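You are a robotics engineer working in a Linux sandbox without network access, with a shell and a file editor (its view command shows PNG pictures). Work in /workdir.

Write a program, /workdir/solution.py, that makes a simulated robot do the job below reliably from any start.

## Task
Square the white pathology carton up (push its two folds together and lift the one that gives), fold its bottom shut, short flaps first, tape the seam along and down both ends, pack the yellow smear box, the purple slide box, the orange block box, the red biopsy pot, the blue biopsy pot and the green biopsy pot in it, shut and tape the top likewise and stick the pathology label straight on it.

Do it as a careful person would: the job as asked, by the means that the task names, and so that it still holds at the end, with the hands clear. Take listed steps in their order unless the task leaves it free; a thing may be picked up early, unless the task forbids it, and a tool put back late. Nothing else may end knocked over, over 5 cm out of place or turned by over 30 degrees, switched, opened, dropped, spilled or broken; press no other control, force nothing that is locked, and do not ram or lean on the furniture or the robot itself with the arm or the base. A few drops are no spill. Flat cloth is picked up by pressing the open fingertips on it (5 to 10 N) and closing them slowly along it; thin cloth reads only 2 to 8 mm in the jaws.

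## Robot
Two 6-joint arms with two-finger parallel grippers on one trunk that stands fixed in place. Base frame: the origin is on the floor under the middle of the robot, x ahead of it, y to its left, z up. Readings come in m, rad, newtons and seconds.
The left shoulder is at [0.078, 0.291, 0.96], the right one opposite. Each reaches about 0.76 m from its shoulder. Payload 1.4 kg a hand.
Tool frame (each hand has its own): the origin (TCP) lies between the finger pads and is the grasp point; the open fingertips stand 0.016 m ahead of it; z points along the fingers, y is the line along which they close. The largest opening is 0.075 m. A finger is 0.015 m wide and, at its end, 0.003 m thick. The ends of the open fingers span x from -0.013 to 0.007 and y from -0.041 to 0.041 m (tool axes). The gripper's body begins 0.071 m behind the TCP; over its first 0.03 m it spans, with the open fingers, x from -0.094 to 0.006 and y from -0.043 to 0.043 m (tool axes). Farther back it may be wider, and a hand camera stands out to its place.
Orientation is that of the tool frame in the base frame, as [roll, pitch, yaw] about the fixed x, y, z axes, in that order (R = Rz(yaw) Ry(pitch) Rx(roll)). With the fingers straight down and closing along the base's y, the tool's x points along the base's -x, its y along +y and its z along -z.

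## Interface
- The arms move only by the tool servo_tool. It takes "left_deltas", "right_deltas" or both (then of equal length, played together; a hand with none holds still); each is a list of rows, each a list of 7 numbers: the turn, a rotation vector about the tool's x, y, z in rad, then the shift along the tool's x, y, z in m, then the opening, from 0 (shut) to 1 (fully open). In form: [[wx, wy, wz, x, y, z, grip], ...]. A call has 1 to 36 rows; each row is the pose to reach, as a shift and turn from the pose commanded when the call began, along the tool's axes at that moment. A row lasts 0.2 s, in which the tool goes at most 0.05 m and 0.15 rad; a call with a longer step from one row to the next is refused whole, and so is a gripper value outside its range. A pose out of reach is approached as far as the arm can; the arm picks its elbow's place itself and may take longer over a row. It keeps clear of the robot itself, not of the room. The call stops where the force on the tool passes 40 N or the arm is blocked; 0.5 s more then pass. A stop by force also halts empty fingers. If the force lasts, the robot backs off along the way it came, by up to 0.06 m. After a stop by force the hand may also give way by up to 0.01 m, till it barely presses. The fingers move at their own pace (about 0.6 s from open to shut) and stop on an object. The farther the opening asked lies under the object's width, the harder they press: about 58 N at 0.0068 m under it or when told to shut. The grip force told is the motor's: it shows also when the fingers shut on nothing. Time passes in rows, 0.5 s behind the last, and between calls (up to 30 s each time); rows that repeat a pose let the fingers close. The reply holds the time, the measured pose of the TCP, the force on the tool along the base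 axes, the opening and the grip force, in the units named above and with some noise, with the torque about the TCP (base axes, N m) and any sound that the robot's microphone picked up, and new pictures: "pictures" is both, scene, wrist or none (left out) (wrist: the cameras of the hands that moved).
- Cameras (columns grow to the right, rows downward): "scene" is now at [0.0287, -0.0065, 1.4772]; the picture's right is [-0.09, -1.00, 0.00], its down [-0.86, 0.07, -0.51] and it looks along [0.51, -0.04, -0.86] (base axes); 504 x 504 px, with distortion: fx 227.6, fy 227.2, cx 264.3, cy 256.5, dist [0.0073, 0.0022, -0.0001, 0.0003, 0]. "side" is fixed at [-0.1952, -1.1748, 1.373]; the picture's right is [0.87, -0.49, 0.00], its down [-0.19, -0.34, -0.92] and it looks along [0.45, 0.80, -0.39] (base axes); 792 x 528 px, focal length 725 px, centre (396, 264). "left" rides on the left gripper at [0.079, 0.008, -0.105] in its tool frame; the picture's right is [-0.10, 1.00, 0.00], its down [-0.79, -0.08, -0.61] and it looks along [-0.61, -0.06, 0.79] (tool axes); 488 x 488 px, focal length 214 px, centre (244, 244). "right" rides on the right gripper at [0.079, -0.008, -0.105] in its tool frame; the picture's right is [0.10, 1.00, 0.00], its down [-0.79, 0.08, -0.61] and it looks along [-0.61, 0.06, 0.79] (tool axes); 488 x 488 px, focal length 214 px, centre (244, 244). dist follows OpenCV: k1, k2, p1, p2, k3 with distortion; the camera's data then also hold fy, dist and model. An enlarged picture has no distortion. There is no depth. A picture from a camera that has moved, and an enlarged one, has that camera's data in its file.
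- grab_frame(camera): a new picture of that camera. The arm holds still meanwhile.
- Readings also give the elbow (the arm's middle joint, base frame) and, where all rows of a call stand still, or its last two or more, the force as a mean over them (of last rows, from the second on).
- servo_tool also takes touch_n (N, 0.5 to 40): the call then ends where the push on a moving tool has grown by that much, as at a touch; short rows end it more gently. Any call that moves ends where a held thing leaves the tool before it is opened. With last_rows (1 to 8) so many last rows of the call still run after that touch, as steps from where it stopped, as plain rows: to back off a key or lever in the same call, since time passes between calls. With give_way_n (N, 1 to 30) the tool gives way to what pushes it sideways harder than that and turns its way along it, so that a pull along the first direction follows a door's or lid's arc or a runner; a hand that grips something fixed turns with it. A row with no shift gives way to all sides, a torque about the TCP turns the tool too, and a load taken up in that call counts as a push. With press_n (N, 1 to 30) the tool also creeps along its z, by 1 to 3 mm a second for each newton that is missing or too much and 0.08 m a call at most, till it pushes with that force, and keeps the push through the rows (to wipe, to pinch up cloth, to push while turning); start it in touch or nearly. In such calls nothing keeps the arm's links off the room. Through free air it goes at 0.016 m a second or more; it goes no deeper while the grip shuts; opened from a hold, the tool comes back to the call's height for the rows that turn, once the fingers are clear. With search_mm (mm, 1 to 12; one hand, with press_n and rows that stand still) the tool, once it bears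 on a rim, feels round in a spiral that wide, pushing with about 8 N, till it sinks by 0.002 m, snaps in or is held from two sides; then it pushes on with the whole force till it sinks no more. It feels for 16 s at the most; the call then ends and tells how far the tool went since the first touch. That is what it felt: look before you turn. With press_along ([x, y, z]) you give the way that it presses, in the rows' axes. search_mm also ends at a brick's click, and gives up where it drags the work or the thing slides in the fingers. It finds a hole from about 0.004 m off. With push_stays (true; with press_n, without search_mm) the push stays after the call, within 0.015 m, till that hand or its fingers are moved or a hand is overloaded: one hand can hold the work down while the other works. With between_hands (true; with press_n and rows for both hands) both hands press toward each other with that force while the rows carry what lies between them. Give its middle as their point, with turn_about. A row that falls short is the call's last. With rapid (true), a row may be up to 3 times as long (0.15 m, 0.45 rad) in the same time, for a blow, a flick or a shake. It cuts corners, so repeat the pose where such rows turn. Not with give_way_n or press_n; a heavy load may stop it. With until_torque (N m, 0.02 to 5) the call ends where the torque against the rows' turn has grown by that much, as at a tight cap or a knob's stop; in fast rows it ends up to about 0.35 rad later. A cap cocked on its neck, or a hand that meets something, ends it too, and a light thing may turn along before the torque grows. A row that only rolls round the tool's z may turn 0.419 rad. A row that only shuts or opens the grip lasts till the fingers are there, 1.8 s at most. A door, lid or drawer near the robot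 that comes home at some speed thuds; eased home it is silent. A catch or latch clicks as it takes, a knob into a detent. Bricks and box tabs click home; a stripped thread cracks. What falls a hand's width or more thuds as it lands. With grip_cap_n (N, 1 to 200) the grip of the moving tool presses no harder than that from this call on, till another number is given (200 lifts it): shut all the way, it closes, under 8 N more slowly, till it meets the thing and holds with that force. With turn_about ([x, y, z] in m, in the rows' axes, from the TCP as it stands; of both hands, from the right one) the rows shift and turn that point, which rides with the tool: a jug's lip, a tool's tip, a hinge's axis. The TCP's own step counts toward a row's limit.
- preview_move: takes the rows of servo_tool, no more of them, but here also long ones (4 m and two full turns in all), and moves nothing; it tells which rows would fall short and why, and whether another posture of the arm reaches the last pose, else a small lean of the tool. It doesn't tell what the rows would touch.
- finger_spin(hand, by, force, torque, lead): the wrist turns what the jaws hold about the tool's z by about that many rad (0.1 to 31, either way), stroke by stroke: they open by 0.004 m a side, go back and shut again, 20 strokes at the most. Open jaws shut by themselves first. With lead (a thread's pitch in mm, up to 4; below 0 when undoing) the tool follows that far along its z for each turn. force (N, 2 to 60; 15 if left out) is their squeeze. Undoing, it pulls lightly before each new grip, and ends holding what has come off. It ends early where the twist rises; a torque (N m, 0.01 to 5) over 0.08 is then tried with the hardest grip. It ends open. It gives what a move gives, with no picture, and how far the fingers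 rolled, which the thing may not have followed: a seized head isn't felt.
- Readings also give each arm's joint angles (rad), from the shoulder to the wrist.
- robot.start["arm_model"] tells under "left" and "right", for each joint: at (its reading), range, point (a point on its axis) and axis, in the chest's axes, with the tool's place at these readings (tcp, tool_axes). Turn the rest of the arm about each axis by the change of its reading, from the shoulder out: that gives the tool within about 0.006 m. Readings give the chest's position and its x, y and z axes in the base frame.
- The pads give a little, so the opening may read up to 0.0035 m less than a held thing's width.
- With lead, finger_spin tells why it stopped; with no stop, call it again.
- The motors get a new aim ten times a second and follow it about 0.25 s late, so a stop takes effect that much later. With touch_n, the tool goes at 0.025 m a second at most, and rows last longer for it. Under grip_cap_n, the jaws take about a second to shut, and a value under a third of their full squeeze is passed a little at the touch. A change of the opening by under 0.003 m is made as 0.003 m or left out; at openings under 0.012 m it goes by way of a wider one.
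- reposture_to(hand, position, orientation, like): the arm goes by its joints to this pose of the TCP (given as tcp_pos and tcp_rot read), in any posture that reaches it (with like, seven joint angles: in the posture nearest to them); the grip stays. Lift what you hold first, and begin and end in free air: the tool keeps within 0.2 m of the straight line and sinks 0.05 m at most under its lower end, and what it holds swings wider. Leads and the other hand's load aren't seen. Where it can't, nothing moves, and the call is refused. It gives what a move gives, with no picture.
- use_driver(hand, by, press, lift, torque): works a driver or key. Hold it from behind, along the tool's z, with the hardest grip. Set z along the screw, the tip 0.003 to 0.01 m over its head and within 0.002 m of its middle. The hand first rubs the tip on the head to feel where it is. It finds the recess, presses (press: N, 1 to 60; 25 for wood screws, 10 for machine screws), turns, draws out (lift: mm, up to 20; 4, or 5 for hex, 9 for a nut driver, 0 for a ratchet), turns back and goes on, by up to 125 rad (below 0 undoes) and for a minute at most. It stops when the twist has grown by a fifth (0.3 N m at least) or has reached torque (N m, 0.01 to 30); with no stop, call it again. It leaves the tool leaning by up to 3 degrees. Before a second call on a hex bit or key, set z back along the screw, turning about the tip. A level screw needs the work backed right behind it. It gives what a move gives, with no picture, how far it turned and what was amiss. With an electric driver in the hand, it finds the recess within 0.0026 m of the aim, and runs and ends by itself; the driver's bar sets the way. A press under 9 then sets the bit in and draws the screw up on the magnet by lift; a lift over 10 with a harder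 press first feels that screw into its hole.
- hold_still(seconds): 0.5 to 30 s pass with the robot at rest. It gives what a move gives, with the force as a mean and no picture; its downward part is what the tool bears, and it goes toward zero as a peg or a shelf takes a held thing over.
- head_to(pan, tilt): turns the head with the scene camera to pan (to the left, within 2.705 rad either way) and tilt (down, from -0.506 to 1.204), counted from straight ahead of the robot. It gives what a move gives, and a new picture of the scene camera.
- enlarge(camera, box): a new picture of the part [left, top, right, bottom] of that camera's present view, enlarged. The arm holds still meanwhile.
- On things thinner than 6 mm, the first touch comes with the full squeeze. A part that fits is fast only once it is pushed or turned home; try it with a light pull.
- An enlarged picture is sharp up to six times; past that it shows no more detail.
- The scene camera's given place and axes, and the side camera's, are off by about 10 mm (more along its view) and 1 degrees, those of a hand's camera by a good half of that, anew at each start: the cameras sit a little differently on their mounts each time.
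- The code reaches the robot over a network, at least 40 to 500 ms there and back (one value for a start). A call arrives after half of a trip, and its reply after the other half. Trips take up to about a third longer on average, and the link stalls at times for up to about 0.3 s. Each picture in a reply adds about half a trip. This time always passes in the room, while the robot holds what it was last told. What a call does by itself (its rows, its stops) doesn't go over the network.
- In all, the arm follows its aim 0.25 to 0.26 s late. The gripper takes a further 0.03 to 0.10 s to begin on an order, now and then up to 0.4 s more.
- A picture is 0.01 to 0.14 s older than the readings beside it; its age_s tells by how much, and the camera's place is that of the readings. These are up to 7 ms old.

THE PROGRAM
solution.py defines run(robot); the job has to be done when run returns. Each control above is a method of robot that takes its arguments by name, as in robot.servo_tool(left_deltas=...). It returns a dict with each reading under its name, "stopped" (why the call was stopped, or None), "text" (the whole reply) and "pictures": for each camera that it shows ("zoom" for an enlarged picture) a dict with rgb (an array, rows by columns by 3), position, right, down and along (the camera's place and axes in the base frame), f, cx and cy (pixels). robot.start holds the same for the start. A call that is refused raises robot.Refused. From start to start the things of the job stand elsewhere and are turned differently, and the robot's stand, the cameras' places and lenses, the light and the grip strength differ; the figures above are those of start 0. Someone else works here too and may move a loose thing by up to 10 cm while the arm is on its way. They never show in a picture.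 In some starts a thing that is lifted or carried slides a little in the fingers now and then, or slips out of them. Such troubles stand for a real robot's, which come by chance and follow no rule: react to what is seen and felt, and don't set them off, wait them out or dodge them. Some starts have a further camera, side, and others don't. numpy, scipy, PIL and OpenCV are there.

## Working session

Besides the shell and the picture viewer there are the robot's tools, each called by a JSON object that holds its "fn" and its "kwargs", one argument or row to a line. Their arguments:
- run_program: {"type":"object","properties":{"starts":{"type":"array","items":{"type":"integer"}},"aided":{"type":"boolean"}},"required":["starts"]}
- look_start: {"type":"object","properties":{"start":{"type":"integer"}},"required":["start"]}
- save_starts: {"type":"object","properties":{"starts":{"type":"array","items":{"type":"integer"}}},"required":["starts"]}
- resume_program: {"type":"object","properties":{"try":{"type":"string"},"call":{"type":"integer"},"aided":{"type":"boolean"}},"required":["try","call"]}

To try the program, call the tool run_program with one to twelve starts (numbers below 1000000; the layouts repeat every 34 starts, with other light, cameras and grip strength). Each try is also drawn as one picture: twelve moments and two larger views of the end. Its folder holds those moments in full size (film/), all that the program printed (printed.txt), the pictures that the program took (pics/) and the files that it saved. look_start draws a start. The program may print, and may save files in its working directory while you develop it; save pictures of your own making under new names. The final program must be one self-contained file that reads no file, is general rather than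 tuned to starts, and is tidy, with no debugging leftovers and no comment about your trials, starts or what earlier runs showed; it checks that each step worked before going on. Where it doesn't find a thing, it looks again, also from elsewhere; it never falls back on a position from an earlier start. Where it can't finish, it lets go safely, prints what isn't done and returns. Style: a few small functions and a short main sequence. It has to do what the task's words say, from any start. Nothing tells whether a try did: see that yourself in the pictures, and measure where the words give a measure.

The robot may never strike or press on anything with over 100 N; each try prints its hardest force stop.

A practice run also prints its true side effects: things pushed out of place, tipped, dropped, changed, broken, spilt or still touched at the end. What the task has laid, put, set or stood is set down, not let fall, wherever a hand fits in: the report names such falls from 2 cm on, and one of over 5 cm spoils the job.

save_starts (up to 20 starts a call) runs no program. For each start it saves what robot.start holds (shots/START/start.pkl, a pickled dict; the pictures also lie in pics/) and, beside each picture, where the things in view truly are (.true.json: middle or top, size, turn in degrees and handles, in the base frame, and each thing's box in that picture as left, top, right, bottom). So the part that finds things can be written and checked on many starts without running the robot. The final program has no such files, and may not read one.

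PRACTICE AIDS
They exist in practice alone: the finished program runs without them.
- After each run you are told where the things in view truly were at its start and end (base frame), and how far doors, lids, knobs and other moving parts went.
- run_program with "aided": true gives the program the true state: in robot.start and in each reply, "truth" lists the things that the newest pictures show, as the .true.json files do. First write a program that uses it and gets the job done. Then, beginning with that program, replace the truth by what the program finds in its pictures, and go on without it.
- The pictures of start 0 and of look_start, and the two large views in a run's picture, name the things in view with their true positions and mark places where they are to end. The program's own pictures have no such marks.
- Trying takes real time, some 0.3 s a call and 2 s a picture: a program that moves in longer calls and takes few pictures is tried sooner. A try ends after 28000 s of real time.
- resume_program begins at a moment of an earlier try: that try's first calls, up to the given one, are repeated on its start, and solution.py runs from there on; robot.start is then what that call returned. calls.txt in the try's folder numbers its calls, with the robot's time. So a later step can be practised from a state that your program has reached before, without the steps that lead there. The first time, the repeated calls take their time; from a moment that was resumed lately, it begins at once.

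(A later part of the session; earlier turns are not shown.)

View /tmp/m.png

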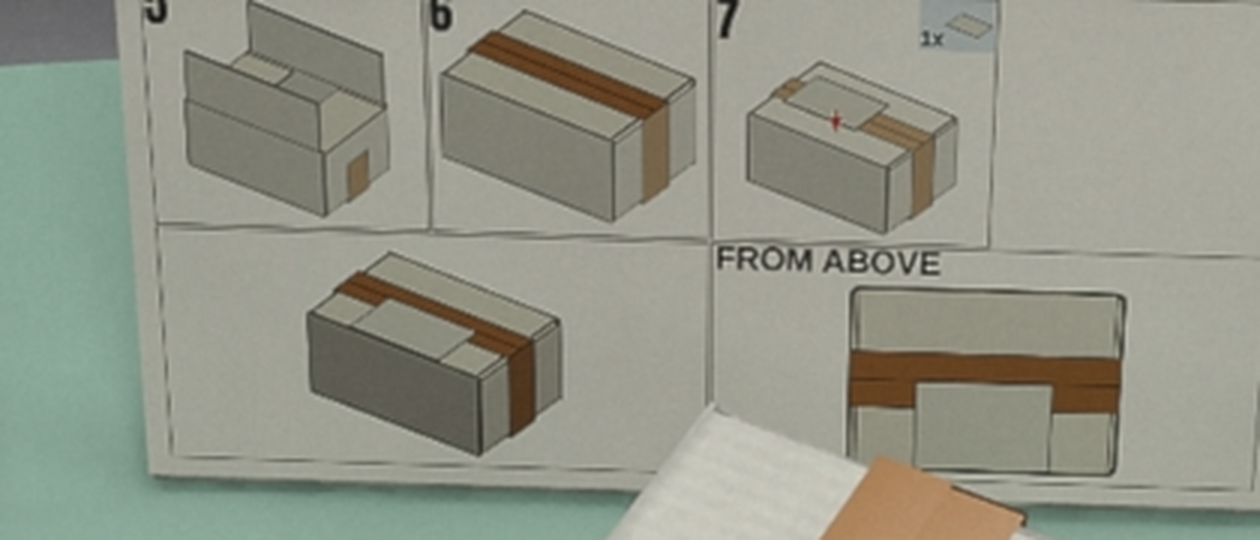

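{"fn": "run_program", "kwargs": {
  "starts": [1036,1037,1038,1039,1040,1041,1042,1043,1044,1045,1046,1047]
}}

```text
start 1036: the program ran to its end; ended at 1911 s after 1222 calls; force stops 0; side effects: none; picture: runs/128_start1036/film.png
truly, at the start (base frame, m): white pathology carton middle [0.476, -0.02, 0.742], turned -103.0 degrees; yellow smear box middle [0.379, 0.267, 0.755], turned -56.0 degrees; white pathology carton inside top [0.432, -0.01, 0.818], turned -103.0 degrees; purple slide box middle [0.522, 0.358, 0.759], turned -55.0 degrees; orange block box middle [0.45, 0.312, 0.761], turned -62.0 degrees; red biopsy pot middle [0.573, 0.278, 0.765], turned -58.0 degrees; blue biopsy pot middle [0.501, 0.232, 0.765], turned -58.0 degrees; green biopsy pot middle [0.43, 0.186, 0.765], turned -58.0 degrees; pathology label middle [0.486, -0.575, 0.815], turned -73.0 degrees; specimen tray middle [0.472, 0.278, 0.746], turned -58.0 degrees; white pathology carton left bottom flap middle [0.401, 0.034, 0.748], turned to 0.0 degrees (shut 90.0, open 0.0); white pathology carton back bottom flap middle [0.355, -0.146, 0.751], turned to 0.0 degrees (shut 90.0, open 0.0); white pathology carton front bottom flap middle [0.389, 0.0, 0.742], turned to 0.0 degrees (shut 90.0, open 0.0); white pathology carton right bottom flap middle [0.351, -0.181, 0.744], turned to -0.0 degrees (shut 90.0, open 0.0); white pathology carton left wall middle [0.483, 0.015, 0.748], turned to 2.0 degrees (shut 90.0, open 0.0); white pathology carton back wall middle [0.442, -0.166, 0.751], turned to 178.0 degrees (shut 90.0, open 0.0)
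truly, at the end (base frame, m): white pathology carton middle [0.43, 0.007, 0.792], turned 91.0 degrees; yellow smear box middle [0.469, 0.008, 0.758], turned 93.0 degrees; white pathology carton inside top [0.507, 0.009, 0.748], turned 91.0 degrees; purple slide box middle [0.542, 0.016, 0.76], turned 92.0 degrees; orange block box middle [0.472, 0.085, 0.764], turned 95.0 degrees; red biopsy pot middle [0.538, 0.078, 0.768], turned 104.0 degrees; blue biopsy pot middle [0.537, -0.049, 0.768], turned -54.0 degrees; green biopsy pot middle [0.468, -0.052, 0.768], turned -57.0 degrees; pathology label middle [0.479, 0.006, 0.846], turned 2.0 degrees; label feeder middle [0.511, -0.567, 0.777], turned -73.0 degrees; red tape gun middle [0.486, -0.363, 0.769], turned -12.0 degrees; specimen tray middle [0.467, 0.287, 0.746], turned -61.0 degrees
truly, parts that move: white pathology carton left bottom flap turns from 90 (shut) to 0 (open) degrees: 0 at the start, 0 to 147 on the way, 89.7 at the end; white pathology carton back bottom flap turns from 90 (shut) to 0 (open) degrees: 0 at the start, -14.3 to 90.3 on the way, 90 at the end; white pathology carton front bottom flap turns from 90 (shut) to 0 (open) degrees: 0 at the start, -1.3 to 90.3 on the way, 90 at the end; white pathology carton right bottom flap turns from 90 (shut) to 0 (open) degrees: -0 at the start, -0 to 141.5 on the way, 89.7 at the end; white pathology carton left wall turns from 90 (shut) to 0 (open) degrees: 2 at the start, 2 to 135 on the way, 89 at the end; white pathology carton back wall turns from 90 (shut) to 0 (open) degrees: 178 at the start, 45 to 178 on the way, 91 at the end; white pathology carton right wall turns from 90 (shut) to 0 (open) degrees: 2 at the start, 2 to 135 on the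 way, 89 at the end; white pathology carton left top flap turns from 90 (shut) to 0 (open) degrees: 0 at the start, -1.2 to 130 on the way, 89.9 at the end
fold_long_flaps has not worked: the short flaps do not go down.
Done.

start 1037: the program ran to its end; ended at 1865 s after 1087 calls; force stops 0; side effects: none; picture: runs/128_start1037/film.png
truly, at the start (base frame, m): white pathology carton middle [0.512, 0.036, 0.742], turned -94.0 degrees; yellow smear box middle [0.434, 0.415, 0.755], turned -122.0 degrees; white pathology carton inside top [0.467, 0.039, 0.818], turned -94.0 degrees; purple slide box middle [0.575, 0.32, 0.759], turned -121.0 degrees; orange block box middle [0.504, 0.367, 0.761], turned -128.0 degrees; red biopsy pot middle [0.522, 0.241, 0.765], turned -124.0 degrees; blue biopsy pot middle [0.451, 0.289, 0.765], turned -124.0 degrees; green biopsy pot middle [0.381, 0.336, 0.765], turned -124.0 degrees; pathology label middle [0.43, -0.52, 0.815], turned -121.0 degrees; white pathology carton front bottom flap middle [0.423, 0.042, 0.742], turned to 0.0 degrees (shut 90.0, open 0.0); white pathology carton back bottom flap middle [0.413, -0.108, 0.751], turned to 0.0 degrees (shut 90.0, open 0.0); white pathology carton left bottom flap middle [0.429, 0.077, 0.748], turned to 0.0 degrees (shut 90.0, open 0.0); white pathology carton right bottom flap middle [0.415, -0.143, 0.744], turned to -0.0 degrees (shut 90.0, open 0.0); white pathology carton back wall middle [0.502, -0.113, 0.751], turned to 178.0 degrees (shut 90.0, open 0.0); white pathology carton left wall middle [0.514, 0.071, 0.748], turned to 2.0 degrees (shut 90.0, open 0.0); white pathology carton right wall middle [0.5, -0.149, 0.744], turned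 to 2.0 degrees (shut 90.0, open 0.0)
truly, at the end (base frame, m): white pathology carton middle [0.435, 0.013, 0.792], turned 87.0 degrees; yellow smear box middle [0.479, 0.009, 0.758], turned -93.0 degrees; white pathology carton inside top [0.512, 0.009, 0.748], turned 87.0 degrees; purple slide box middle [0.55, 0.003, 0.761], turned -93.0 degrees; orange block box middle [0.486, 0.082, 0.764], turned -93.0 degrees; red biopsy pot middle [0.551, 0.075, 0.768], turned 28.0 degrees; blue biopsy pot middle [0.538, -0.057, 0.768], turned -143.0 degrees; green biopsy pot middle [0.476, -0.052, 0.768], turned -150.0 degrees; pathology label middle [0.479, 0.007, 0.845], turned -3.0 degrees; label feeder middle [0.452, -0.533, 0.777], turned -121.0 degrees; red tape gun middle [0.461, -0.331, 0.769], turned 4.0 degrees; specimen tray middle [0.482, 0.339, 0.746], turned -123.0 degrees
truly, parts that move: white pathology carton front bottom flap turns from 90 (shut) to 0 (open) degrees: 0 at the start, 0 to 90.3 on the way, 90 at the end; white pathology carton back bottom flap turns from 90 (shut) to 0 (open) degrees: 0 at the start, -24.3 to 90.3 on the way, 90 at the end; white pathology carton left bottom flap turns from 90 (shut) to 0 (open) degrees: 0 at the start, 0 to 147.9 on the way, 89.7 at the end; white pathology carton right bottom flap turns from 90 (shut) to 0 (open) degrees: -0 at the start, -0 to 146.3 on the way, 89.7 at the end; white pathology carton back wall turns from 90 (shut) to 0 (open) degrees: 178 at the start, 45 to 178 on the way, 91.1 at the end; white pathology carton left wall turns from 90 (shut) to 0 (open) degrees: 2 at the start, 2 to 135 on the way, 88.9 at the end; white pathology carton right wall turns from 90 (shut) to 0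 (open) degrees: 2 at the start, 2 to 135 on the way, 88.9 at the end; white pathology carton left top flap turns from 90 (shut) to 0 (open) degrees: 0 at the start, -1.4 to 130 on the way, 89.9 at the end
Done.

start 1038: the program ran to its end; ended at 1824 s after 1180 calls; force stops 0; side effects: none; picture: runs/128_start1038/film.png
truly, at the start (base frame, m): white pathology carton middle [0.504, 0.053, 0.742], turned -78.0 degrees; yellow smear box middle [0.485, 0.271, 0.755], turned 19.0 degrees; white pathology carton inside top [0.461, 0.044, 0.818], turned -78.0 degrees; purple slide box middle [0.436, 0.433, 0.759], turned 20.0 degrees; orange block box middle [0.46, 0.352, 0.761], turned 13.0 degrees; red biopsy pot middle [0.527, 0.461, 0.765], turned 17.0 degrees; blue biopsy pot middle [0.551, 0.38, 0.765], turned 17.0 degrees; green biopsy pot middle [0.576, 0.298, 0.765], turned 17.0 degrees; pathology label middle [0.476, -0.475, 0.815], turned -100.0 degrees; white pathology carton front bottom flap middle [0.417, 0.035, 0.742], turned to 0.0 degrees (shut 90.0, open 0.0); white pathology carton left bottom flap middle [0.414, 0.071, 0.748], turned to 0.0 degrees (shut 90.0, open 0.0); white pathology carton back bottom flap middle [0.447, -0.111, 0.751], turned to 0.0 degrees (shut 90.0, open 0.0); white pathology carton right bottom flap middle [0.458, -0.145, 0.744], turned to -0.0 degrees (shut 90.0, open 0.0); white pathology carton left wall middle [0.497, 0.088, 0.748], turned to 2.0 degrees (shut 90.0, open 0.0); white pathology carton back wall middle [0.534, -0.094, 0.751], turned to 178.0 degrees (shut 90.0, open 0.0); red tape gun middle [0.481, -0.274, 0.769], turned -6.0 degrees
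truly, at the end (base frame, m): white pathology carton middle [0.436, 0.007, 0.792], turned 89.0 degrees; yellow smear box middle [0.476, 0.01, 0.756], turned 91.0 degrees; white pathology carton inside top [0.513, 0.005, 0.748], turned 89.0 degrees; purple slide box middle [0.543, 0.006, 0.762], turned 88.0 degrees; orange block box middle [0.475, 0.081, 0.775], turned 91.0 degrees; red biopsy pot middle [0.55, 0.08, 0.768], turned 169.0 degrees; blue biopsy pot middle [0.501, -0.055, 0.768], turned -3.0 degrees; green biopsy pot middle [0.459, -0.058, 0.768], turned -9.0 degrees; pathology label middle [0.481, 0.003, 0.845], turned -1.0 degrees; label feeder middle [0.501, -0.479, 0.777], turned -100.0 degrees; specimen tray middle [0.499, 0.364, 0.746], turned 17.0 degrees
truly, parts that move: white pathology carton front bottom flap turns from 90 (shut) to 0 (open) degrees: 0 at the start, 0 to 90.3 on the way, 90 at the end; white pathology carton left bottom flap turns from 90 (shut) to 0 (open) degrees: 0 at the start, 0 to 147.3 on the way, 89.7 at the end; white pathology carton back bottom flap turns from 90 (shut) to 0 (open) degrees: 0 at the start, -18 to 90.3 on the way, 90 at the end; white pathology carton right bottom flap turns from 90 (shut) to 0 (open) degrees: -0 at the start, -0 to 144.5 on the way, 89.7 at the end; white pathology carton left wall turns from 90 (shut) to 0 (open) degrees: 2 at the start, 2 to 135 on the way, 89.2 at the end; white pathology carton back wall turns from 90 (shut) to 0 (open) degrees: 178 at the start, 45 to 178 on the way, 90.8 at the end; white pathology carton left top flap turns from 90 (shut) to 0 (open) degrees: 0 at the start, -3.4 to 130 on the way, 89.9 at the end; white pathology carton front top flap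 turns from 90 (shut) to 0 (open) degrees: 0 at the start, -12.3 to 90.3 on the way, 90.2 at the end
pack has not worked: stopped in row 1 (left hand): the held thing left the tool; the commanded pose is now the measured one.
Done.

start 1039: the program ran to its end; ended at 2075 s after 1159 calls; force stops 0; side effects: none; picture: runs/128_start1039/film.png
truly, at the start (base frame, m): white pathology carton middle [0.349, 0.121, 0.742], turned -107.0 degrees; yellow smear box middle [0.321, 0.368, 0.755], turned -2.0 degrees; white pathology carton inside top [0.306, 0.135, 0.818], turned -107.0 degrees; purple slide box middle [0.334, 0.538, 0.759], turned -1.0 degrees; orange block box middle [0.328, 0.453, 0.761], turned -8.0 degrees; red biopsy pot middle [0.429, 0.53, 0.765], turned -4.0 degrees; blue biopsy pot middle [0.422, 0.446, 0.765], turned -4.0 degrees; green biopsy pot middle [0.416, 0.361, 0.765], turned -4.0 degrees; pathology label middle [0.309, -0.401, 0.815], turned -117.0 degrees; white pathology carton back wall middle [0.304, -0.022, 0.751], turned to 178.0 degrees (shut 90.0, open 0.0); white pathology carton back bottom flap middle [0.219, 0.005, 0.751], turned to 0.0 degrees (shut 90.0, open 0.0); white pathology carton front bottom flap middle [0.264, 0.148, 0.742], turned to 0.0 degrees (shut 90.0, open 0.0); white pathology carton back top flap middle [0.389, -0.048, 0.751], turned to 0.0 degrees (shut 90.0, open 0.0); white pathology carton left bottom flap middle [0.278, 0.18, 0.748], turned to 0.0 degrees (shut 90.0, open 0.0); white pathology carton left wall middle [0.359, 0.155, 0.748], turned to 2.0 degrees (shut 90.0, open 0.0); white pathology carton front top flap middle [0.433, 0.095, 0.742], turned to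 0.0 degrees (shut 90.0, open 0.0)
truly, at the end (base frame, m): white pathology carton middle [0.439, 0.014, 0.792], turned 89.0 degrees; yellow smear box middle [0.475, 0.01, 0.756], turned 87.0 degrees; white pathology carton inside top [0.515, 0.014, 0.748], turned 89.0 degrees; purple slide box middle [0.546, 0.02, 0.76], turned 89.0 degrees; orange block box middle [0.486, 0.083, 0.764], turned 93.0 degrees; red biopsy pot middle [0.553, 0.082, 0.768], turned 8.0 degrees; blue biopsy pot middle [0.546, -0.049, 0.768], turned -24.0 degrees; green biopsy pot middle [0.48, -0.053, 0.768], turned -11.0 degrees; pathology label middle [0.474, 0.011, 0.845], turned -1.0 degrees; label feeder middle [0.332, -0.413, 0.777], turned -117.0 degrees; specimen tray middle [0.368, 0.45, 0.746], turned -4.0 degrees; pink patient top middle [0.607, -0.453, 0.784], its own corners (two of the hem, then the upper outer ends) [[0.616, -0.547, 0.744], [0.588, -0.443, 0.742], [0.736, -0.534, 0.752], [0.548, -0.522, 0.741]], the middle of its top edge [0.64, -0.343, 0.744], 12% lying open; red tape gun middle [0.383, -0.223, 0.769], turned 4.0 degrees
truly, parts that move: white pathology carton back wall turns from 90 (shut) to 0 (open) degrees: 178 at the start, 45 to 178 on the way, 91.1 at the end; white pathology carton back bottom flap turns from 90 (shut) to 0 (open) degrees: 0 at the start, -14.8 to 90.2 on the way, 90 at the end; white pathology carton front bottom flap turns from 90 (shut) to 0 (open) degrees: 0 at the start, 0 to 90.3 on the way, 90 at the end; white pathology carton back top flap turns from 90 (shut) to 0 (open) degrees: 0 at the start, -0.1 to 90.3 on the way, 90.2 at the end; white pathology carton left bottom flap turns from 90 (shut) to 0 (open) degrees: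 0 at the start, 0 to 148.8 on the way, 89.7 at the end; white pathology carton left wall turns from 90 (shut) to 0 (open) degrees: 2 at the start, 2 to 135 on the way, 88.9 at the end; white pathology carton front top flap turns from 90 (shut) to 0 (open) degrees: 0 at the start, -10.6 to 90.3 on the way, 90.2 at the end; white pathology carton left top flap turns from 90 (shut) to 0 (open) degrees: 0 at the start, -2.9 to 130 on the way, 89.9 at the end
pack has not worked: stopped in row 7 (left hand): the held thing left the tool; the commanded pose is now the measured one.
Done.

start 1040: the program ran to its end; ended at 1956 s after 1156 calls; force stops 0; side effects: none; picture: runs/128_start1040/film.png
truly, at the start (base frame, m): white pathology carton middle [0.36, 0.17, 0.742], turned -90.0 degrees; yellow smear box middle [0.254, 0.549, 0.755], turned -93.0 degrees; white pathology carton inside top [0.315, 0.17, 0.818], turned -90.0 degrees; purple slide box middle [0.423, 0.533, 0.759], turned -92.0 degrees; orange block box middle [0.339, 0.541, 0.761], turned -99.0 degrees; red biopsy pot middle [0.414, 0.438, 0.765], turned -95.0 degrees; blue biopsy pot middle [0.33, 0.446, 0.765], turned -95.0 degrees; green biopsy pot middle [0.245, 0.454, 0.765], turned -95.0 degrees; pathology label middle [0.364, -0.34, 0.815], turned -90.0 degrees; white pathology carton back bottom flap middle [0.271, 0.02, 0.751], turned to 0.0 degrees (shut 90.0, open 0.0); white pathology carton back wall middle [0.36, 0.02, 0.751], turned to 178.0 degrees (shut 90.0, open 0.0); white pathology carton front bottom flap middle [0.271, 0.17, 0.742], turned to 0.0 degrees (shut 90.0, open 0.0); white pathology carton left bottom flap middle [0.275, 0.205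, 0.748], turned to 0.0 degrees (shut 90.0, open 0.0); white pathology carton back top flap middle [0.449, 0.02, 0.751], turned to 0.0 degrees (shut 90.0, open 0.0); specimen tray middle [0.335, 0.501, 0.746], turned -95.0 degrees; white pathology carton left wall middle [0.36, 0.205, 0.748], turned to 2.0 degrees (shut 90.0, open 0.0)
truly, at the end (base frame, m): white pathology carton middle [0.435, 0.042, 0.792], turned 91.0 degrees; yellow smear box middle [0.474, 0.048, 0.756], turned -91.0 degrees; white pathology carton inside top [0.512, 0.043, 0.748], turned 91.0 degrees; purple slide box middle [0.546, 0.04, 0.761], turned -88.0 degrees; orange block box middle [0.483, 0.12, 0.764], turned -92.0 degrees; red biopsy pot middle [0.548, 0.111, 0.768], turned 57.0 degrees; blue biopsy pot middle [0.543, -0.021, 0.768], turned 108.0 degrees; green biopsy pot middle [0.479, -0.024, 0.768], turned 81.0 degrees; pathology label middle [0.48, 0.04, 0.846], turned 1.0 degrees; specimen tray middle [0.335, 0.501, 0.746], turned -95.0 degrees; label feeder middle [0.39, -0.34, 0.777], turned -90.0 degrees
truly, parts that move: white pathology carton back bottom flap turns from 90 (shut) to 0 (open) degrees: 0 at the start, -22.2 to 90.3 on the way, 90 at the end; white pathology carton back wall turns from 90 (shut) to 0 (open) degrees: 178 at the start, 45 to 178 on the way, 91 at the end; white pathology carton front bottom flap turns from 90 (shut) to 0 (open) degrees: 0 at the start, 0 to 90.3 on the way, 90 at the end; white pathology carton left bottom flap turns from 90 (shut) to 0 (open) degrees: 0 at the start, 0 to 149.3 on the way, 89.7 at the end; white pathology carton back top flap turns from 90 (shut) to 0 (open) degrees: 0 at the start, -0.3 to 90.3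 on the way, 90.2 at the end; white pathology carton left wall turns from 90 (shut) to 0 (open) degrees: 2 at the start, 2 to 135 on the way, 89 at the end; white pathology carton left top flap turns from 90 (shut) to 0 (open) degrees: 0 at the start, -2.5 to 130 on the way, 89.9 at the end; white pathology carton front top flap turns from 90 (shut) to 0 (open) degrees: 0 at the start, -12.8 to 90.3 on the way, 90.2 at the end
Done.

start 1041: the program ran to its end; ended at 2067 s after 1211 calls; force stops 0; side effects: none; picture: runs/128_start1041/film.png
truly, at the start (base frame, m): white pathology carton middle [0.508, -0.013, 0.742], turned -108.0 degrees; yellow smear box middle [0.614, 0.377, 0.755], turned 122.0 degrees; white pathology carton inside top [0.465, 0.001, 0.818], turned -108.0 degrees; purple slide box middle [0.467, 0.292, 0.759], turned 123.0 degrees; orange block box middle [0.54, 0.334, 0.761], turned 116.0 degrees; red biopsy pot middle [0.419, 0.374, 0.765], turned 120.0 degrees; blue biopsy pot middle [0.492, 0.417, 0.765], turned 120.0 degrees; green biopsy pot middle [0.566, 0.459, 0.765], turned 120.0 degrees; pathology label middle [0.462, -0.538, 0.815], turned -91.0 degrees; white pathology carton back bottom flap middle [0.377, -0.129, 0.751], turned to 0.0 degrees (shut 90.0, open 0.0); white pathology carton right bottom flap middle [0.37, -0.163, 0.744], turned to -0.0 degrees (shut 90.0, open 0.0); white pathology carton front bottom flap middle [0.423, 0.014, 0.742], turned to 0.0 degrees (shut 90.0, open 0.0); white pathology carton left bottom flap middle [0.438, 0.046, 0.748], turned to 0.0 degrees (shut 90.0, open 0.0); white pathology carton back wall middle [0.462, -0.156, 0.751], turned to 178.0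 degrees (shut 90.0, open 0.0); specimen tray middle [0.52, 0.369, 0.746], turned 120.0 degrees; white pathology carton left wall middle [0.518, 0.02, 0.748], turned to 2.0 degrees (shut 90.0, open 0.0)
truly, at the end (base frame, m): white pathology carton middle [0.439, 0.007, 0.792], turned 89.0 degrees; yellow smear box middle [0.477, 0.011, 0.756], turned 92.0 degrees; white pathology carton inside top [0.516, 0.005, 0.748], turned 89.0 degrees; purple slide box middle [0.547, 0.005, 0.762], turned -92.0 degrees; orange block box middle [0.478, 0.083, 0.764], turned -89.0 degrees; red biopsy pot middle [0.546, 0.071, 0.768], turned -88.0 degrees; blue biopsy pot middle [0.54, -0.061, 0.768], turned 145.0 degrees; green biopsy pot middle [0.47, -0.057, 0.768], turned -53.0 degrees; pathology label middle [0.479, 0.003, 0.846], turned -2.0 degrees; label feeder middle [0.488, -0.539, 0.777], turned -92.0 degrees; specimen tray middle [0.52, 0.369, 0.746], turned 120.0 degrees; red tape gun middle [0.511, -0.356, 0.769], turned -5.0 degrees
truly, parts that move: white pathology carton back bottom flap turns from 90 (shut) to 0 (open) degrees: 0 at the start, -14.4 to 90.3 on the way, 90 at the end; white pathology carton right bottom flap turns from 90 (shut) to 0 (open) degrees: -0 at the start, -0 to 145.2 on the way, 89.7 at the end; white pathology carton front bottom flap turns from 90 (shut) to 0 (open) degrees: 0 at the start, 0 to 90.3 on the way, 90 at the end; white pathology carton left bottom flap turns from 90 (shut) to 0 (open) degrees: 0 at the start, 0 to 148.2 on the way, 89.7 at the end; white pathology carton back wall turns from 90 (shut) to 0 (open) degrees: 178 at the start, 45 to 178 on the way, 90.4 at the end; white pathology carton left wall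 turns from 90 (shut) to 0 (open) degrees: 2 at the start, 2 to 135 on the way, 89.6 at the end; white pathology carton back top flap turns from 90 (shut) to 0 (open) degrees: 0 at the start, -0.2 to 90.3 on the way, 90.2 at the end; white pathology carton left top flap turns from 90 (shut) to 0 (open) degrees: 0 at the start, -1.7 to 130 on the way, 89.9 at the end
pack has not worked: stopped in row 7 (left hand): the held thing left the tool; the commanded pose is now the measured one.
fold_long_flaps has not worked: the short flaps do not go down.
fold_long_flaps has not worked: the long flaps do not stay down.
Done.

start 1042: the program ran to its end; ended at 1775 s after 1029 calls; force stops 0; side effects: none; picture: runs/128_start1042/film.png
truly, at the start (base frame, m): white pathology carton middle [0.435, 0.005, 0.742], turned -86.0 degrees; yellow smear box middle [0.358, 0.244, 0.755], turned -16.0 degrees; white pathology carton inside top [0.391, 0.002, 0.818], turned -86.0 degrees; purple slide box middle [0.41, 0.405, 0.759], turned -15.0 degrees; orange block box middle [0.384, 0.324, 0.761], turned -22.0 degrees; red biopsy pot middle [0.501, 0.376, 0.765], turned -18.0 degrees; blue biopsy pot middle [0.474, 0.295, 0.765], turned -18.0 degrees; green biopsy pot middle [0.448, 0.214, 0.765], turned -18.0 degrees; pathology label middle [0.463, -0.528, 0.815], turned -91.0 degrees; white pathology carton back bottom flap middle [0.357, -0.151, 0.751], turned to 0.0 degrees (shut 90.0, open 0.0); white pathology carton front bottom flap middle [0.347, -0.001, 0.742], turned to 0.0 degrees (shut 90.0, open 0.0); white pathology carton left bottom flap middle [0.348, 0.034, 0.748], turned to 0.0 degrees (shut 90.0, open 0.0); white pathology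 carton right bottom flap middle [0.363, -0.185, 0.744], turned to -0.0 degrees (shut 90.0, open 0.0); white pathology carton back wall middle [0.445, -0.145, 0.751], turned to 178.0 degrees (shut 90.0, open 0.0); white pathology carton left wall middle [0.433, 0.04, 0.748], turned to 2.0 degrees (shut 90.0, open 0.0); white pathology carton back top flap middle [0.534, -0.139, 0.751], turned to 0.0 degrees (shut 90.0, open 0.0)
truly, at the end (base frame, m): white pathology carton middle [0.437, 0.021, 0.792], turned 90.0 degrees; yellow smear box middle [0.478, 0.018, 0.758], turned 94.0 degrees; white pathology carton inside top [0.514, 0.021, 0.748], turned 90.0 degrees; purple slide box middle [0.548, 0.017, 0.761], turned 91.0 degrees; orange block box middle [0.482, 0.093, 0.764], turned 95.0 degrees; red biopsy pot middle [0.549, 0.09, 0.768], turned 133.0 degrees; blue biopsy pot middle [0.546, -0.044, 0.768], turned -18.0 degrees; green biopsy pot middle [0.48, -0.047, 0.768], turned -28.0 degrees; pathology label middle [0.484, 0.016, 0.846], turned 0.0 degrees; label feeder middle [0.489, -0.529, 0.777], turned -91.0 degrees; red tape gun middle [0.426, -0.347, 0.769], turned -16.0 degrees; specimen tray middle [0.422, 0.313, 0.746], turned -18.0 degrees
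truly, parts that move: white pathology carton back bottom flap turns from 90 (shut) to 0 (open) degrees: 0 at the start, -16.7 to 90.3 on the way, 90 at the end; white pathology carton front bottom flap turns from 90 (shut) to 0 (open) degrees: 0 at the start, 0 to 90.3 on the way, 90 at the end; white pathology carton left bottom flap turns from 90 (shut) to 0 (open) degrees: 0 at the start, 0 to 148.3 on the way, 89.7 at the end; white pathology carton right bottom flap turns from 90 (shut) to 0 (open) degrees: -0 at the start, -0.2 to 142.7 on the way, 89.7 at the end; white pathology carton back wall turns from 90 (shut) to 0 (open) degrees: 178 at the start, 45 to 178 on the way, 91 at the end; white pathology carton left wall turns from 90 (shut) to 0 (open) degrees: 2 at the start, 2 to 102.4 on the way, 89 at the end; white pathology carton back top flap turns from 90 (shut) to 0 (open) degrees: 0 at the start, -2.7 to 90.3 on the way, 90.2 at the end; white pathology carton left top flap turns from 90 (shut) to 0 (open) degrees: 0 at the start, -1.1 to 130 on the way, 89.9 at the end
Done.

start 1043: the program ran to its end; ended at 1947 s after 1119 calls; force stops 0; side effects: none; picture: runs/128_start1043/film.png
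truly, at the start (base frame, m): white pathology carton middle [0.52, -0.032, 0.742], turned -91.0 degrees; yellow smear box middle [0.471, 0.225, 0.755], turned -12.0 degrees; white pathology carton inside top [0.476, -0.031, 0.818], turned -91.0 degrees; purple slide box middle [0.511, 0.39, 0.759], turned -11.0 degrees; orange block box middle [0.491, 0.308, 0.761], turned -18.0 degrees; red biopsy pot middle [0.604, 0.368, 0.765], turned -14.0 degrees; blue biopsy pot middle [0.584, 0.285, 0.765], turned -14.0 degrees; green biopsy pot middle [0.564, 0.203, 0.765], turned -14.0 degrees; pathology label middle [0.492, -0.554, 0.815], turned -81.0 degrees; white pathology carton back bottom flap middle [0.429, -0.18, 0.751], turned to 0.0 degrees (shut 90.0, open 0.0); white pathology carton front bottom flap middle [0.432, -0.03, 0.742], turned to 0.0 degrees (shut 90.0, open 0.0); white pathology carton left bottom flap middle [0.436, 0.005, 0.748], turned to 0.0 degrees (shut 90.0, open 0.0); white pathology carton back wall middle [0.517, -0.182, 0.751], turned to 178.0 degrees (shut 90.0, open 0.0); white pathology carton left wall middle [0.521, 0.003, 0.748], turned to 2.0 degrees (shut 90.0, open 0.0); white pathology carton back top flap middle [0.606, -0.184, 0.751], turned to 0.0 degrees (shut 90.0, open 0.0); white pathology carton front top flap middle [0.609, -0.034, 0.742], turned to 0.0 degrees (shut 90.0, open 0.0)
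truly, at the end (base frame, m): white pathology carton middle [0.438, 0.002, 0.792], turned 89.0 degrees; yellow smear box middle [0.476, 0.006, 0.756], turned 91.0 degrees; white pathology carton inside top [0.515, 0.001, 0.748], turned 89.0 degrees; purple slide box middle [0.55, 0.008, 0.761], turned 91.0 degrees; orange block box middle [0.485, 0.078, 0.764], turned 89.0 degrees; red biopsy pot middle [0.55, 0.071, 0.768], turned 142.0 degrees; blue biopsy pot middle [0.545, -0.066, 0.768], turned -30.0 degrees; green biopsy pot middle [0.478, -0.068, 0.768], turned -26.0 degrees; pathology label middle [0.479, -0.004, 0.846], turned -1.0 degrees; label feeder middle [0.518, -0.55, 0.777], turned -81.0 degrees
truly, parts that move: white pathology carton back bottom flap turns from 90 (shut) to 0 (open) degrees: 0 at the start, -16.6 to 90.3 on the way, 90 at the end; white pathology carton front bottom flap turns from 90 (shut) to 0 (open) degrees: 0 at the start, 0 to 90.3 on the way, 90 at the end; white pathology carton left bottom flap turns from 90 (shut) to 0 (open) degrees: 0 at the start, 0 to 147.2 on the way, 89.7 at the end; white pathology carton back wall turns from 90 (shut) to 0 (open) degrees: 178 at the start, 45 to 178 on the way, 91.1 at the end; white pathology carton left wall turns from 90 (shut) to 0 (open) degrees: 2 at the start, 2 to 135 on the way, 88.9 at the end; white pathology carton back top flap turns from 90 (shut) to 0 (open) degrees: 0 at the start, -2.5 to 90.3 on the way, 90.2 at the end; white pathology carton front top flap turns from 90 (shut) to 0 (open) degrees: 0 at the start, -12.5 to 90.3 on the way, 90.2 at the end; white pathology carton left top flap turns from 90 (shut) to 0 (open) degrees: 0 at the start, -1.7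 to 130 on the way, 89.9 at the end
Done.

start 1044: the program ran to its end; ended at 2357 s after 1205 calls; force stops 0; side effects: none; picture: runs/128_start1044/film.png
truly, at the start (base frame, m): white pathology carton middle [0.483, 0.048, 0.742], turned -67.0 degrees; yellow smear box middle [0.364, 0.457, 0.755], turned -93.0 degrees; white pathology carton inside top [0.442, 0.03, 0.818], turned -67.0 degrees; purple slide box middle [0.534, 0.443, 0.759], turned -92.0 degrees; orange block box middle [0.449, 0.45, 0.761], turned -99.0 degrees; red biopsy pot middle [0.526, 0.348, 0.765], turned -95.0 degrees; blue biopsy pot middle [0.441, 0.355, 0.765], turned -95.0 degrees; green biopsy pot middle [0.356, 0.363, 0.765], turned -95.0 degrees; pathology label middle [0.399, -0.506, 0.815], turned -104.0 degrees; white pathology carton left bottom flap middle [0.391, 0.047, 0.748], turned to 0.0 degrees (shut 90.0, open 0.0); white pathology carton front bottom flap middle [0.401, 0.013, 0.742], turned to 0.0 degrees (shut 90.0, open 0.0); white pathology carton back bottom flap middle [0.459, -0.125, 0.751], turned to 0.0 degrees (shut 90.0, open 0.0); white pathology carton left wall middle [0.469, 0.08, 0.748], turned to 2.0 degrees (shut 90.0, open 0.0); white pathology carton right bottom flap middle [0.477, -0.156, 0.744], turned to -0.0 degrees (shut 90.0, open 0.0); specimen tray middle [0.446, 0.41, 0.746], turned -95.0 degrees; white pathology carton back wall middle [0.541, -0.09, 0.751], turned to 178.0 degrees (shut 90.0, open 0.0)
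truly, at the end (base frame, m): white pathology carton middle [0.432, 0.024, 0.792], turned 91.0 degrees; yellow smear box middle [0.471, 0.028, 0.756], turned -89.0 degrees; white pathology carton inside top [0.509, 0.025, 0.748], turned 91.0 degrees; purple slide box middle [0.536, 0.029, 0.76], turned -90.0 degrees; orange block box middle [0.459, 0.092, 0.776], turned -87.0 degrees; red biopsy pot middle [0.537, 0.096, 0.768], turned 50.0 degrees; blue biopsy pot middle [0.54, -0.035, 0.768], turned -124.0 degrees; green biopsy pot middle [0.466, -0.033, 0.768], turned -127.0 degrees; pathology label middle [0.479, 0.022, 0.845], turned 1.0 degrees; label feeder middle [0.424, -0.512, 0.777], turned -104.0 degrees; specimen tray middle [0.446, 0.41, 0.746], turned -95.0 degrees; red tape gun middle [0.486, -0.351, 0.769], turned -1.0 degrees
truly, parts that move: white pathology carton left bottom flap turns from 90 (shut) to 0 (open) degrees: 0 at the start, 0 to 145 on the way, 89.7 at the end; white pathology carton front bottom flap turns from 90 (shut) to 0 (open) degrees: 0 at the start, -1.5 to 90.3 on the way, 90 at the end; white pathology carton back bottom flap turns from 90 (shut) to 0 (open) degrees: 0 at the start, -24.1 to 90.3 on the way, 90 at the end; white pathology carton left wall turns from 90 (shut) to 0 (open) degrees: 2 at the start, 2 to 102.8 on the way, 90.7 at the end; white pathology carton right bottom flap turns from 90 (shut) to 0 (open) degrees: -0 at the start, -0.5 to 146.5 on the way, 89.7 at the end; white pathology carton back wall turns from 90 (shut) to 0 (open) degrees: 178 at the start, 45 to 178 on the way, 89.3 at the end; white pathology carton left top flap turns from 90 (shut) to 0 (open) degrees: 0 at the start, -1.7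 to 130 on the way, 89.9 at the end; white pathology carton front top flap turns from 90 (shut) to 0 (open) degrees: 0 at the start, -11.9 to 90.3 on the way, 90.2 at the end
fold_long_flaps has not worked: the short flaps do not go down.
fold_long_flaps has not worked: the long flaps do not stay down.
Done.

start 1045: the program ran to its end; ended at 2144 s after 1095 calls; force stops 0; side effects: none; picture: runs/128_start1045/film.png
truly, at the start (base frame, m): yellow smear box middle [0.424, 0.428, 0.755], turned -86.0 degrees; white pathology carton inside top [0.536, 0.141, 0.818], turned -123.0 degrees; purple slide box middle [0.594, 0.434, 0.759], turned -85.0 degrees; orange block box middle [0.509, 0.431, 0.761], turned -92.0 degrees; red biopsy pot middle [0.598, 0.339, 0.765], turned -88.0 degrees; blue biopsy pot middle [0.513, 0.336, 0.765], turned -88.0 degrees; green biopsy pot middle [0.428, 0.333, 0.765], turned -88.0 degrees; pathology label middle [0.552, -0.393, 0.815], turned -114.0 degrees; white pathology carton right bottom flap middle [0.4, 0.009, 0.744], turned to -0.0 degrees (shut 90.0, open 0.0); white pathology carton back bottom flap middle [0.416, 0.041, 0.751], turned to 0.0 degrees (shut 90.0, open 0.0); white pathology carton right wall middle [0.471, -0.038, 0.744], turned to 2.0 degrees (shut 90.0, open 0.0); white pathology carton back wall middle [0.491, -0.008, 0.751], turned to 178.0 degrees (shut 90.0, open 0.0); specimen tray middle [0.511, 0.391, 0.746], turned -88.0 degrees; white pathology carton left bottom flap middle [0.522, 0.193, 0.748], turned to 0.0 degrees (shut 90.0, open 0.0); white pathology carton front bottom flap middle [0.499, 0.166, 0.742], turned to 0.0 degrees (shut 90.0, open 0.0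); white pathology carton right top flap middle [0.542, -0.085, 0.744], turned to -0.0 degrees (shut 90.0, open 0.0)
truly, at the end (base frame, m): white pathology carton middle [0.433, 0.016, 0.792], turned 89.0 degrees; yellow smear box middle [0.47, 0.02, 0.756], turned -91.0 degrees; white pathology carton inside top [0.509, 0.015, 0.748], turned 89.0 degrees; purple slide box middle [0.538, 0.021, 0.76], turned 91.0 degrees; orange block box middle [0.477, 0.093, 0.764], turned -93.0 degrees; red biopsy pot middle [0.541, 0.084, 0.768], turned 62.0 degrees; blue biopsy pot middle [0.538, -0.045, 0.768], turned -92.0 degrees; green biopsy pot middle [0.475, -0.047, 0.768], turned -117.0 degrees; pathology label middle [0.473, 0.013, 0.845], turned -1.0 degrees; specimen tray middle [0.511, 0.391, 0.746], turned -88.0 degrees; label feeder middle [0.576, -0.404, 0.777], turned -114.0 degrees
truly, parts that move: white pathology carton right bottom flap turns from 90 (shut) to 0 (open) degrees: -0 at the start, -0 to 142 on the way, 89.7 at the end; white pathology carton back bottom flap turns from 90 (shut) to 0 (open) degrees: 0 at the start, -23.8 to 90.3 on the way, 90 at the end; white pathology carton right wall turns from 90 (shut) to 0 (open) degrees: 2 at the start, 2 to 135 on the way, 89.1 at the end; white pathology carton back wall turns from 90 (shut) to 0 (open) degrees: 178 at the start, 45 to 178 on the way, 90.9 at the end; white pathology carton left bottom flap turns from 90 (shut) to 0 (open) degrees: 0 at the start, 0 to 148.3 on the way, 89.7 at the end; white pathology carton front bottom flap turns from 90 (shut) to 0 (open) degrees: 0 at the start, -0.7 to 90.3 on the way, 90 at the end; white pathology carton right top flap turns from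 90 (shut) to 0 (open) degrees: -0 at the start, -3.1 to 130 on the way, 89.9 at the end; white pathology carton back top flap turns from 90 (shut) to 0 (open) degrees: 0 at the start, -0.3 to 90.3 on the way, 90.2 at the end
Done.

start 1046: the program ran to its end; ended at 1791 s after 1104 calls; force stops 0; side effects: none; picture: runs/128_start1046/film.png
truly, at the start (base frame, m): white pathology carton middle [0.395, 0.144, 0.742], turned -123.0 degrees; yellow smear box middle [0.297, 0.521, 0.755], turned -102.0 degrees; white pathology carton inside top [0.358, 0.168, 0.818], turned -123.0 degrees; purple slide box middle [0.462, 0.481, 0.759], turned -101.0 degrees; orange block box middle [0.379, 0.501, 0.761], turned -108.0 degrees; red biopsy pot middle [0.439, 0.389, 0.765], turned -104.0 degrees; blue biopsy pot middle [0.357, 0.409, 0.765], turned -104.0 degrees; green biopsy pot middle [0.274, 0.429, 0.765], turned -104.0 degrees; pathology label middle [0.395, -0.444, 0.815], turned -64.0 degrees; white pathology carton back wall middle [0.313, 0.018, 0.751], turned to 178.0 degrees (shut 90.0, open 0.0); white pathology carton back bottom flap middle [0.239, 0.067, 0.751], turned to 0.0 degrees (shut 90.0, open 0.0); white pathology carton back top flap middle [0.387, -0.03, 0.751], turned to 0.0 degrees (shut 90.0, open 0.0); white pathology carton front bottom flap middle [0.32, 0.192, 0.742], turned to 0.0 degrees (shut 90.0, open 0.0); white pathology carton left wall middle [0.414, 0.173, 0.748], turned to 2.0 degrees (shut 90.0, open 0.0); white pathology carton front top flap middle [0.469, 0.095, 0.742], turned to 0.0 degrees (shut 90.0, open 0.0); white pathology carton left bottom flap middle [0.343, 0.22, 0.748], turned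 to 0.0 degrees (shut 90.0, open 0.0)
truly, at the end (base frame, m): white pathology carton middle [0.435, 0.036, 0.792], turned 89.0 degrees; yellow smear box middle [0.476, 0.041, 0.756], turned -90.0 degrees; white pathology carton inside top [0.511, 0.035, 0.748], turned 89.0 degrees; purple slide box middle [0.544, 0.039, 0.762], turned -92.0 degrees; orange block box middle [0.479, 0.114, 0.764], turned -91.0 degrees; red biopsy pot middle [0.549, 0.108, 0.768], turned 52.0 degrees; blue biopsy pot middle [0.545, -0.037, 0.768], turned -121.0 degrees; green biopsy pot middle [0.476, -0.038, 0.768], turned 84.0 degrees; pathology label middle [0.48, 0.034, 0.845], turned 0.0 degrees; specimen tray middle [0.37, 0.462, 0.746], turned -104.0 degrees; label feeder middle [0.419, -0.433, 0.777], turned -64.0 degrees; pink patient top middle [0.607, -0.453, 0.784], its own corners (two of the hem, then the upper outer ends) [[0.616, -0.547, 0.744], [0.588, -0.443, 0.742], [0.736, -0.534, 0.752], [0.548, -0.522, 0.741]], the middle of its top edge [0.64, -0.343, 0.744], 12% lying open; red tape gun middle [0.39, -0.228, 0.769], turned 13.0 degrees
truly, parts that move: white pathology carton back wall turns from 90 (shut) to 0 (open) degrees: 178 at the start, 45 to 178 on the way, 91 at the end; white pathology carton back bottom flap turns from 90 (shut) to 0 (open) degrees: 0 at the start, -18.2 to 90.3 on the way, 90 at the end; white pathology carton back top flap turns from 90 (shut) to 0 (open) degrees: 0 at the start, -0.2 to 90.3 on the way, 90.2 at the end; white pathology carton front bottom flap turns from 90 (shut) to 0 (open) degrees: 0 at the start, -0.9 to 90.3 on the way, 90 at the end; white pathology carton left wall turns from 90 (shut) to 0 (open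) degrees: 2 at the start, 2 to 135 on the way, 89 at the end; white pathology carton front top flap turns from 90 (shut) to 0 (open) degrees: 0 at the start, -9.4 to 90.3 on the way, 90.2 at the end; white pathology carton left bottom flap turns from 90 (shut) to 0 (open) degrees: 0 at the start, 0 to 148 on the way, 89.7 at the end; white pathology carton left top flap turns from 90 (shut) to 0 (open) degrees: 0 at the start, -2.8 to 130 on the way, 89.9 at the end
Done.

start 1047: the program ran to its end; ended at 1967 s after 1254 calls; force stops 0; side effects: none; picture: runs/128_start1047/film.png
truly, at the start (base frame, m): white pathology carton middle [0.469, 0.071, 0.742], turned -72.0 degrees; yellow smear box middle [0.494, 0.456, 0.755], turned -168.0 degrees; white pathology carton inside top [0.427, 0.057, 0.818], turned -72.0 degrees; purple slide box middle [0.524, 0.288, 0.759], turned -167.0 degrees; orange block box middle [0.509, 0.372, 0.761], turned -174.0 degrees; red biopsy pot middle [0.431, 0.272, 0.765], turned -170.0 degrees; blue biopsy pot middle [0.416, 0.355, 0.765], turned -170.0 degrees; green biopsy pot middle [0.401, 0.439, 0.765], turned -170.0 degrees; pathology label middle [0.491, -0.474, 0.815], turned -96.0 degrees; white pathology carton front bottom flap middle [0.385, 0.044, 0.742], turned to 0.0 degrees (shut 90.0, open 0.0); white pathology carton left bottom flap middle [0.378, 0.078, 0.748], turned to 0.0 degrees (shut 90.0, open 0.0); white pathology carton back bottom flap middle [0.431, -0.099, 0.751], turned to 0.0 degrees (shut 90.0, open 0.0); white pathology carton right bottom flap middle [0.446, -0.131, 0.744], turned to -0.0 degrees (shut 90.0, open 0.0); white pathology carton left wall middle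 [0.458, 0.104, 0.748], turned to 2.0 degrees (shut 90.0, open 0.0); white pathology carton back wall middle [0.516, -0.072, 0.751], turned to 178.0 degrees (shut 90.0, open 0.0); white pathology carton right wall middle [0.526, -0.105, 0.744], turned to 2.0 degrees (shut 90.0, open 0.0)
truly, at the end (base frame, m): white pathology carton middle [0.434, 0.027, 0.792], turned 86.0 degrees; yellow smear box middle [0.477, 0.028, 0.756], turned -91.0 degrees; white pathology carton inside top [0.511, 0.021, 0.748], turned 86.0 degrees; purple slide box middle [0.539, 0.025, 0.76], turned -93.0 degrees; orange block box middle [0.476, 0.101, 0.764], turned -92.0 degrees; red biopsy pot middle [0.558, 0.087, 0.768], turned -22.0 degrees; blue biopsy pot middle [0.534, -0.048, 0.768], turned -177.0 degrees; green biopsy pot middle [0.455, -0.04, 0.768], turned 165.0 degrees; pathology label middle [0.474, 0.022, 0.845], turned -4.0 degrees; label feeder middle [0.517, -0.477, 0.777], turned -97.0 degrees; specimen tray middle [0.47, 0.365, 0.746], turned -170.0 degrees; red tape gun middle [0.473, -0.298, 0.769], turned 1.0 degrees
truly, parts that move: white pathology carton front bottom flap turns from 90 (shut) to 0 (open) degrees: 0 at the start, -0.5 to 90.3 on the way, 90 at the end; white pathology carton left bottom flap turns from 90 (shut) to 0 (open) degrees: 0 at the start, 0 to 147.1 on the way, 89.7 at the end; white pathology carton back bottom flap turns from 90 (shut) to 0 (open) degrees: 0 at the start, -24.7 to 90.3 on the way, 89.9 at the end; white pathology carton right bottom flap turns from 90 (shut) to 0 (open) degrees: -0 at the start, -0 to 145.9 on the way, 89.7 at the end; white pathology carton left wall turns from 90 (shut) to 0 (open) degrees: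 2 at the start, 2 to 93.9 on the way, 89.6 at the end; white pathology carton back wall turns from 90 (shut) to 0 (open) degrees: 178 at the start, 45 to 178 on the way, 90.4 at the end; white pathology carton right wall turns from 90 (shut) to 0 (open) degrees: 2 at the start, 2 to 135 on the way, 89.6 at the end; white pathology carton left top flap turns from 90 (shut) to 0 (open) degrees: 0 at the start, -2.4 to 130 on the way, 89.9 at the end
fold_long_flaps has not worked: the short flaps do not go down.
fold_long_flaps has not worked: the long flaps do not stay down.
Done.
```

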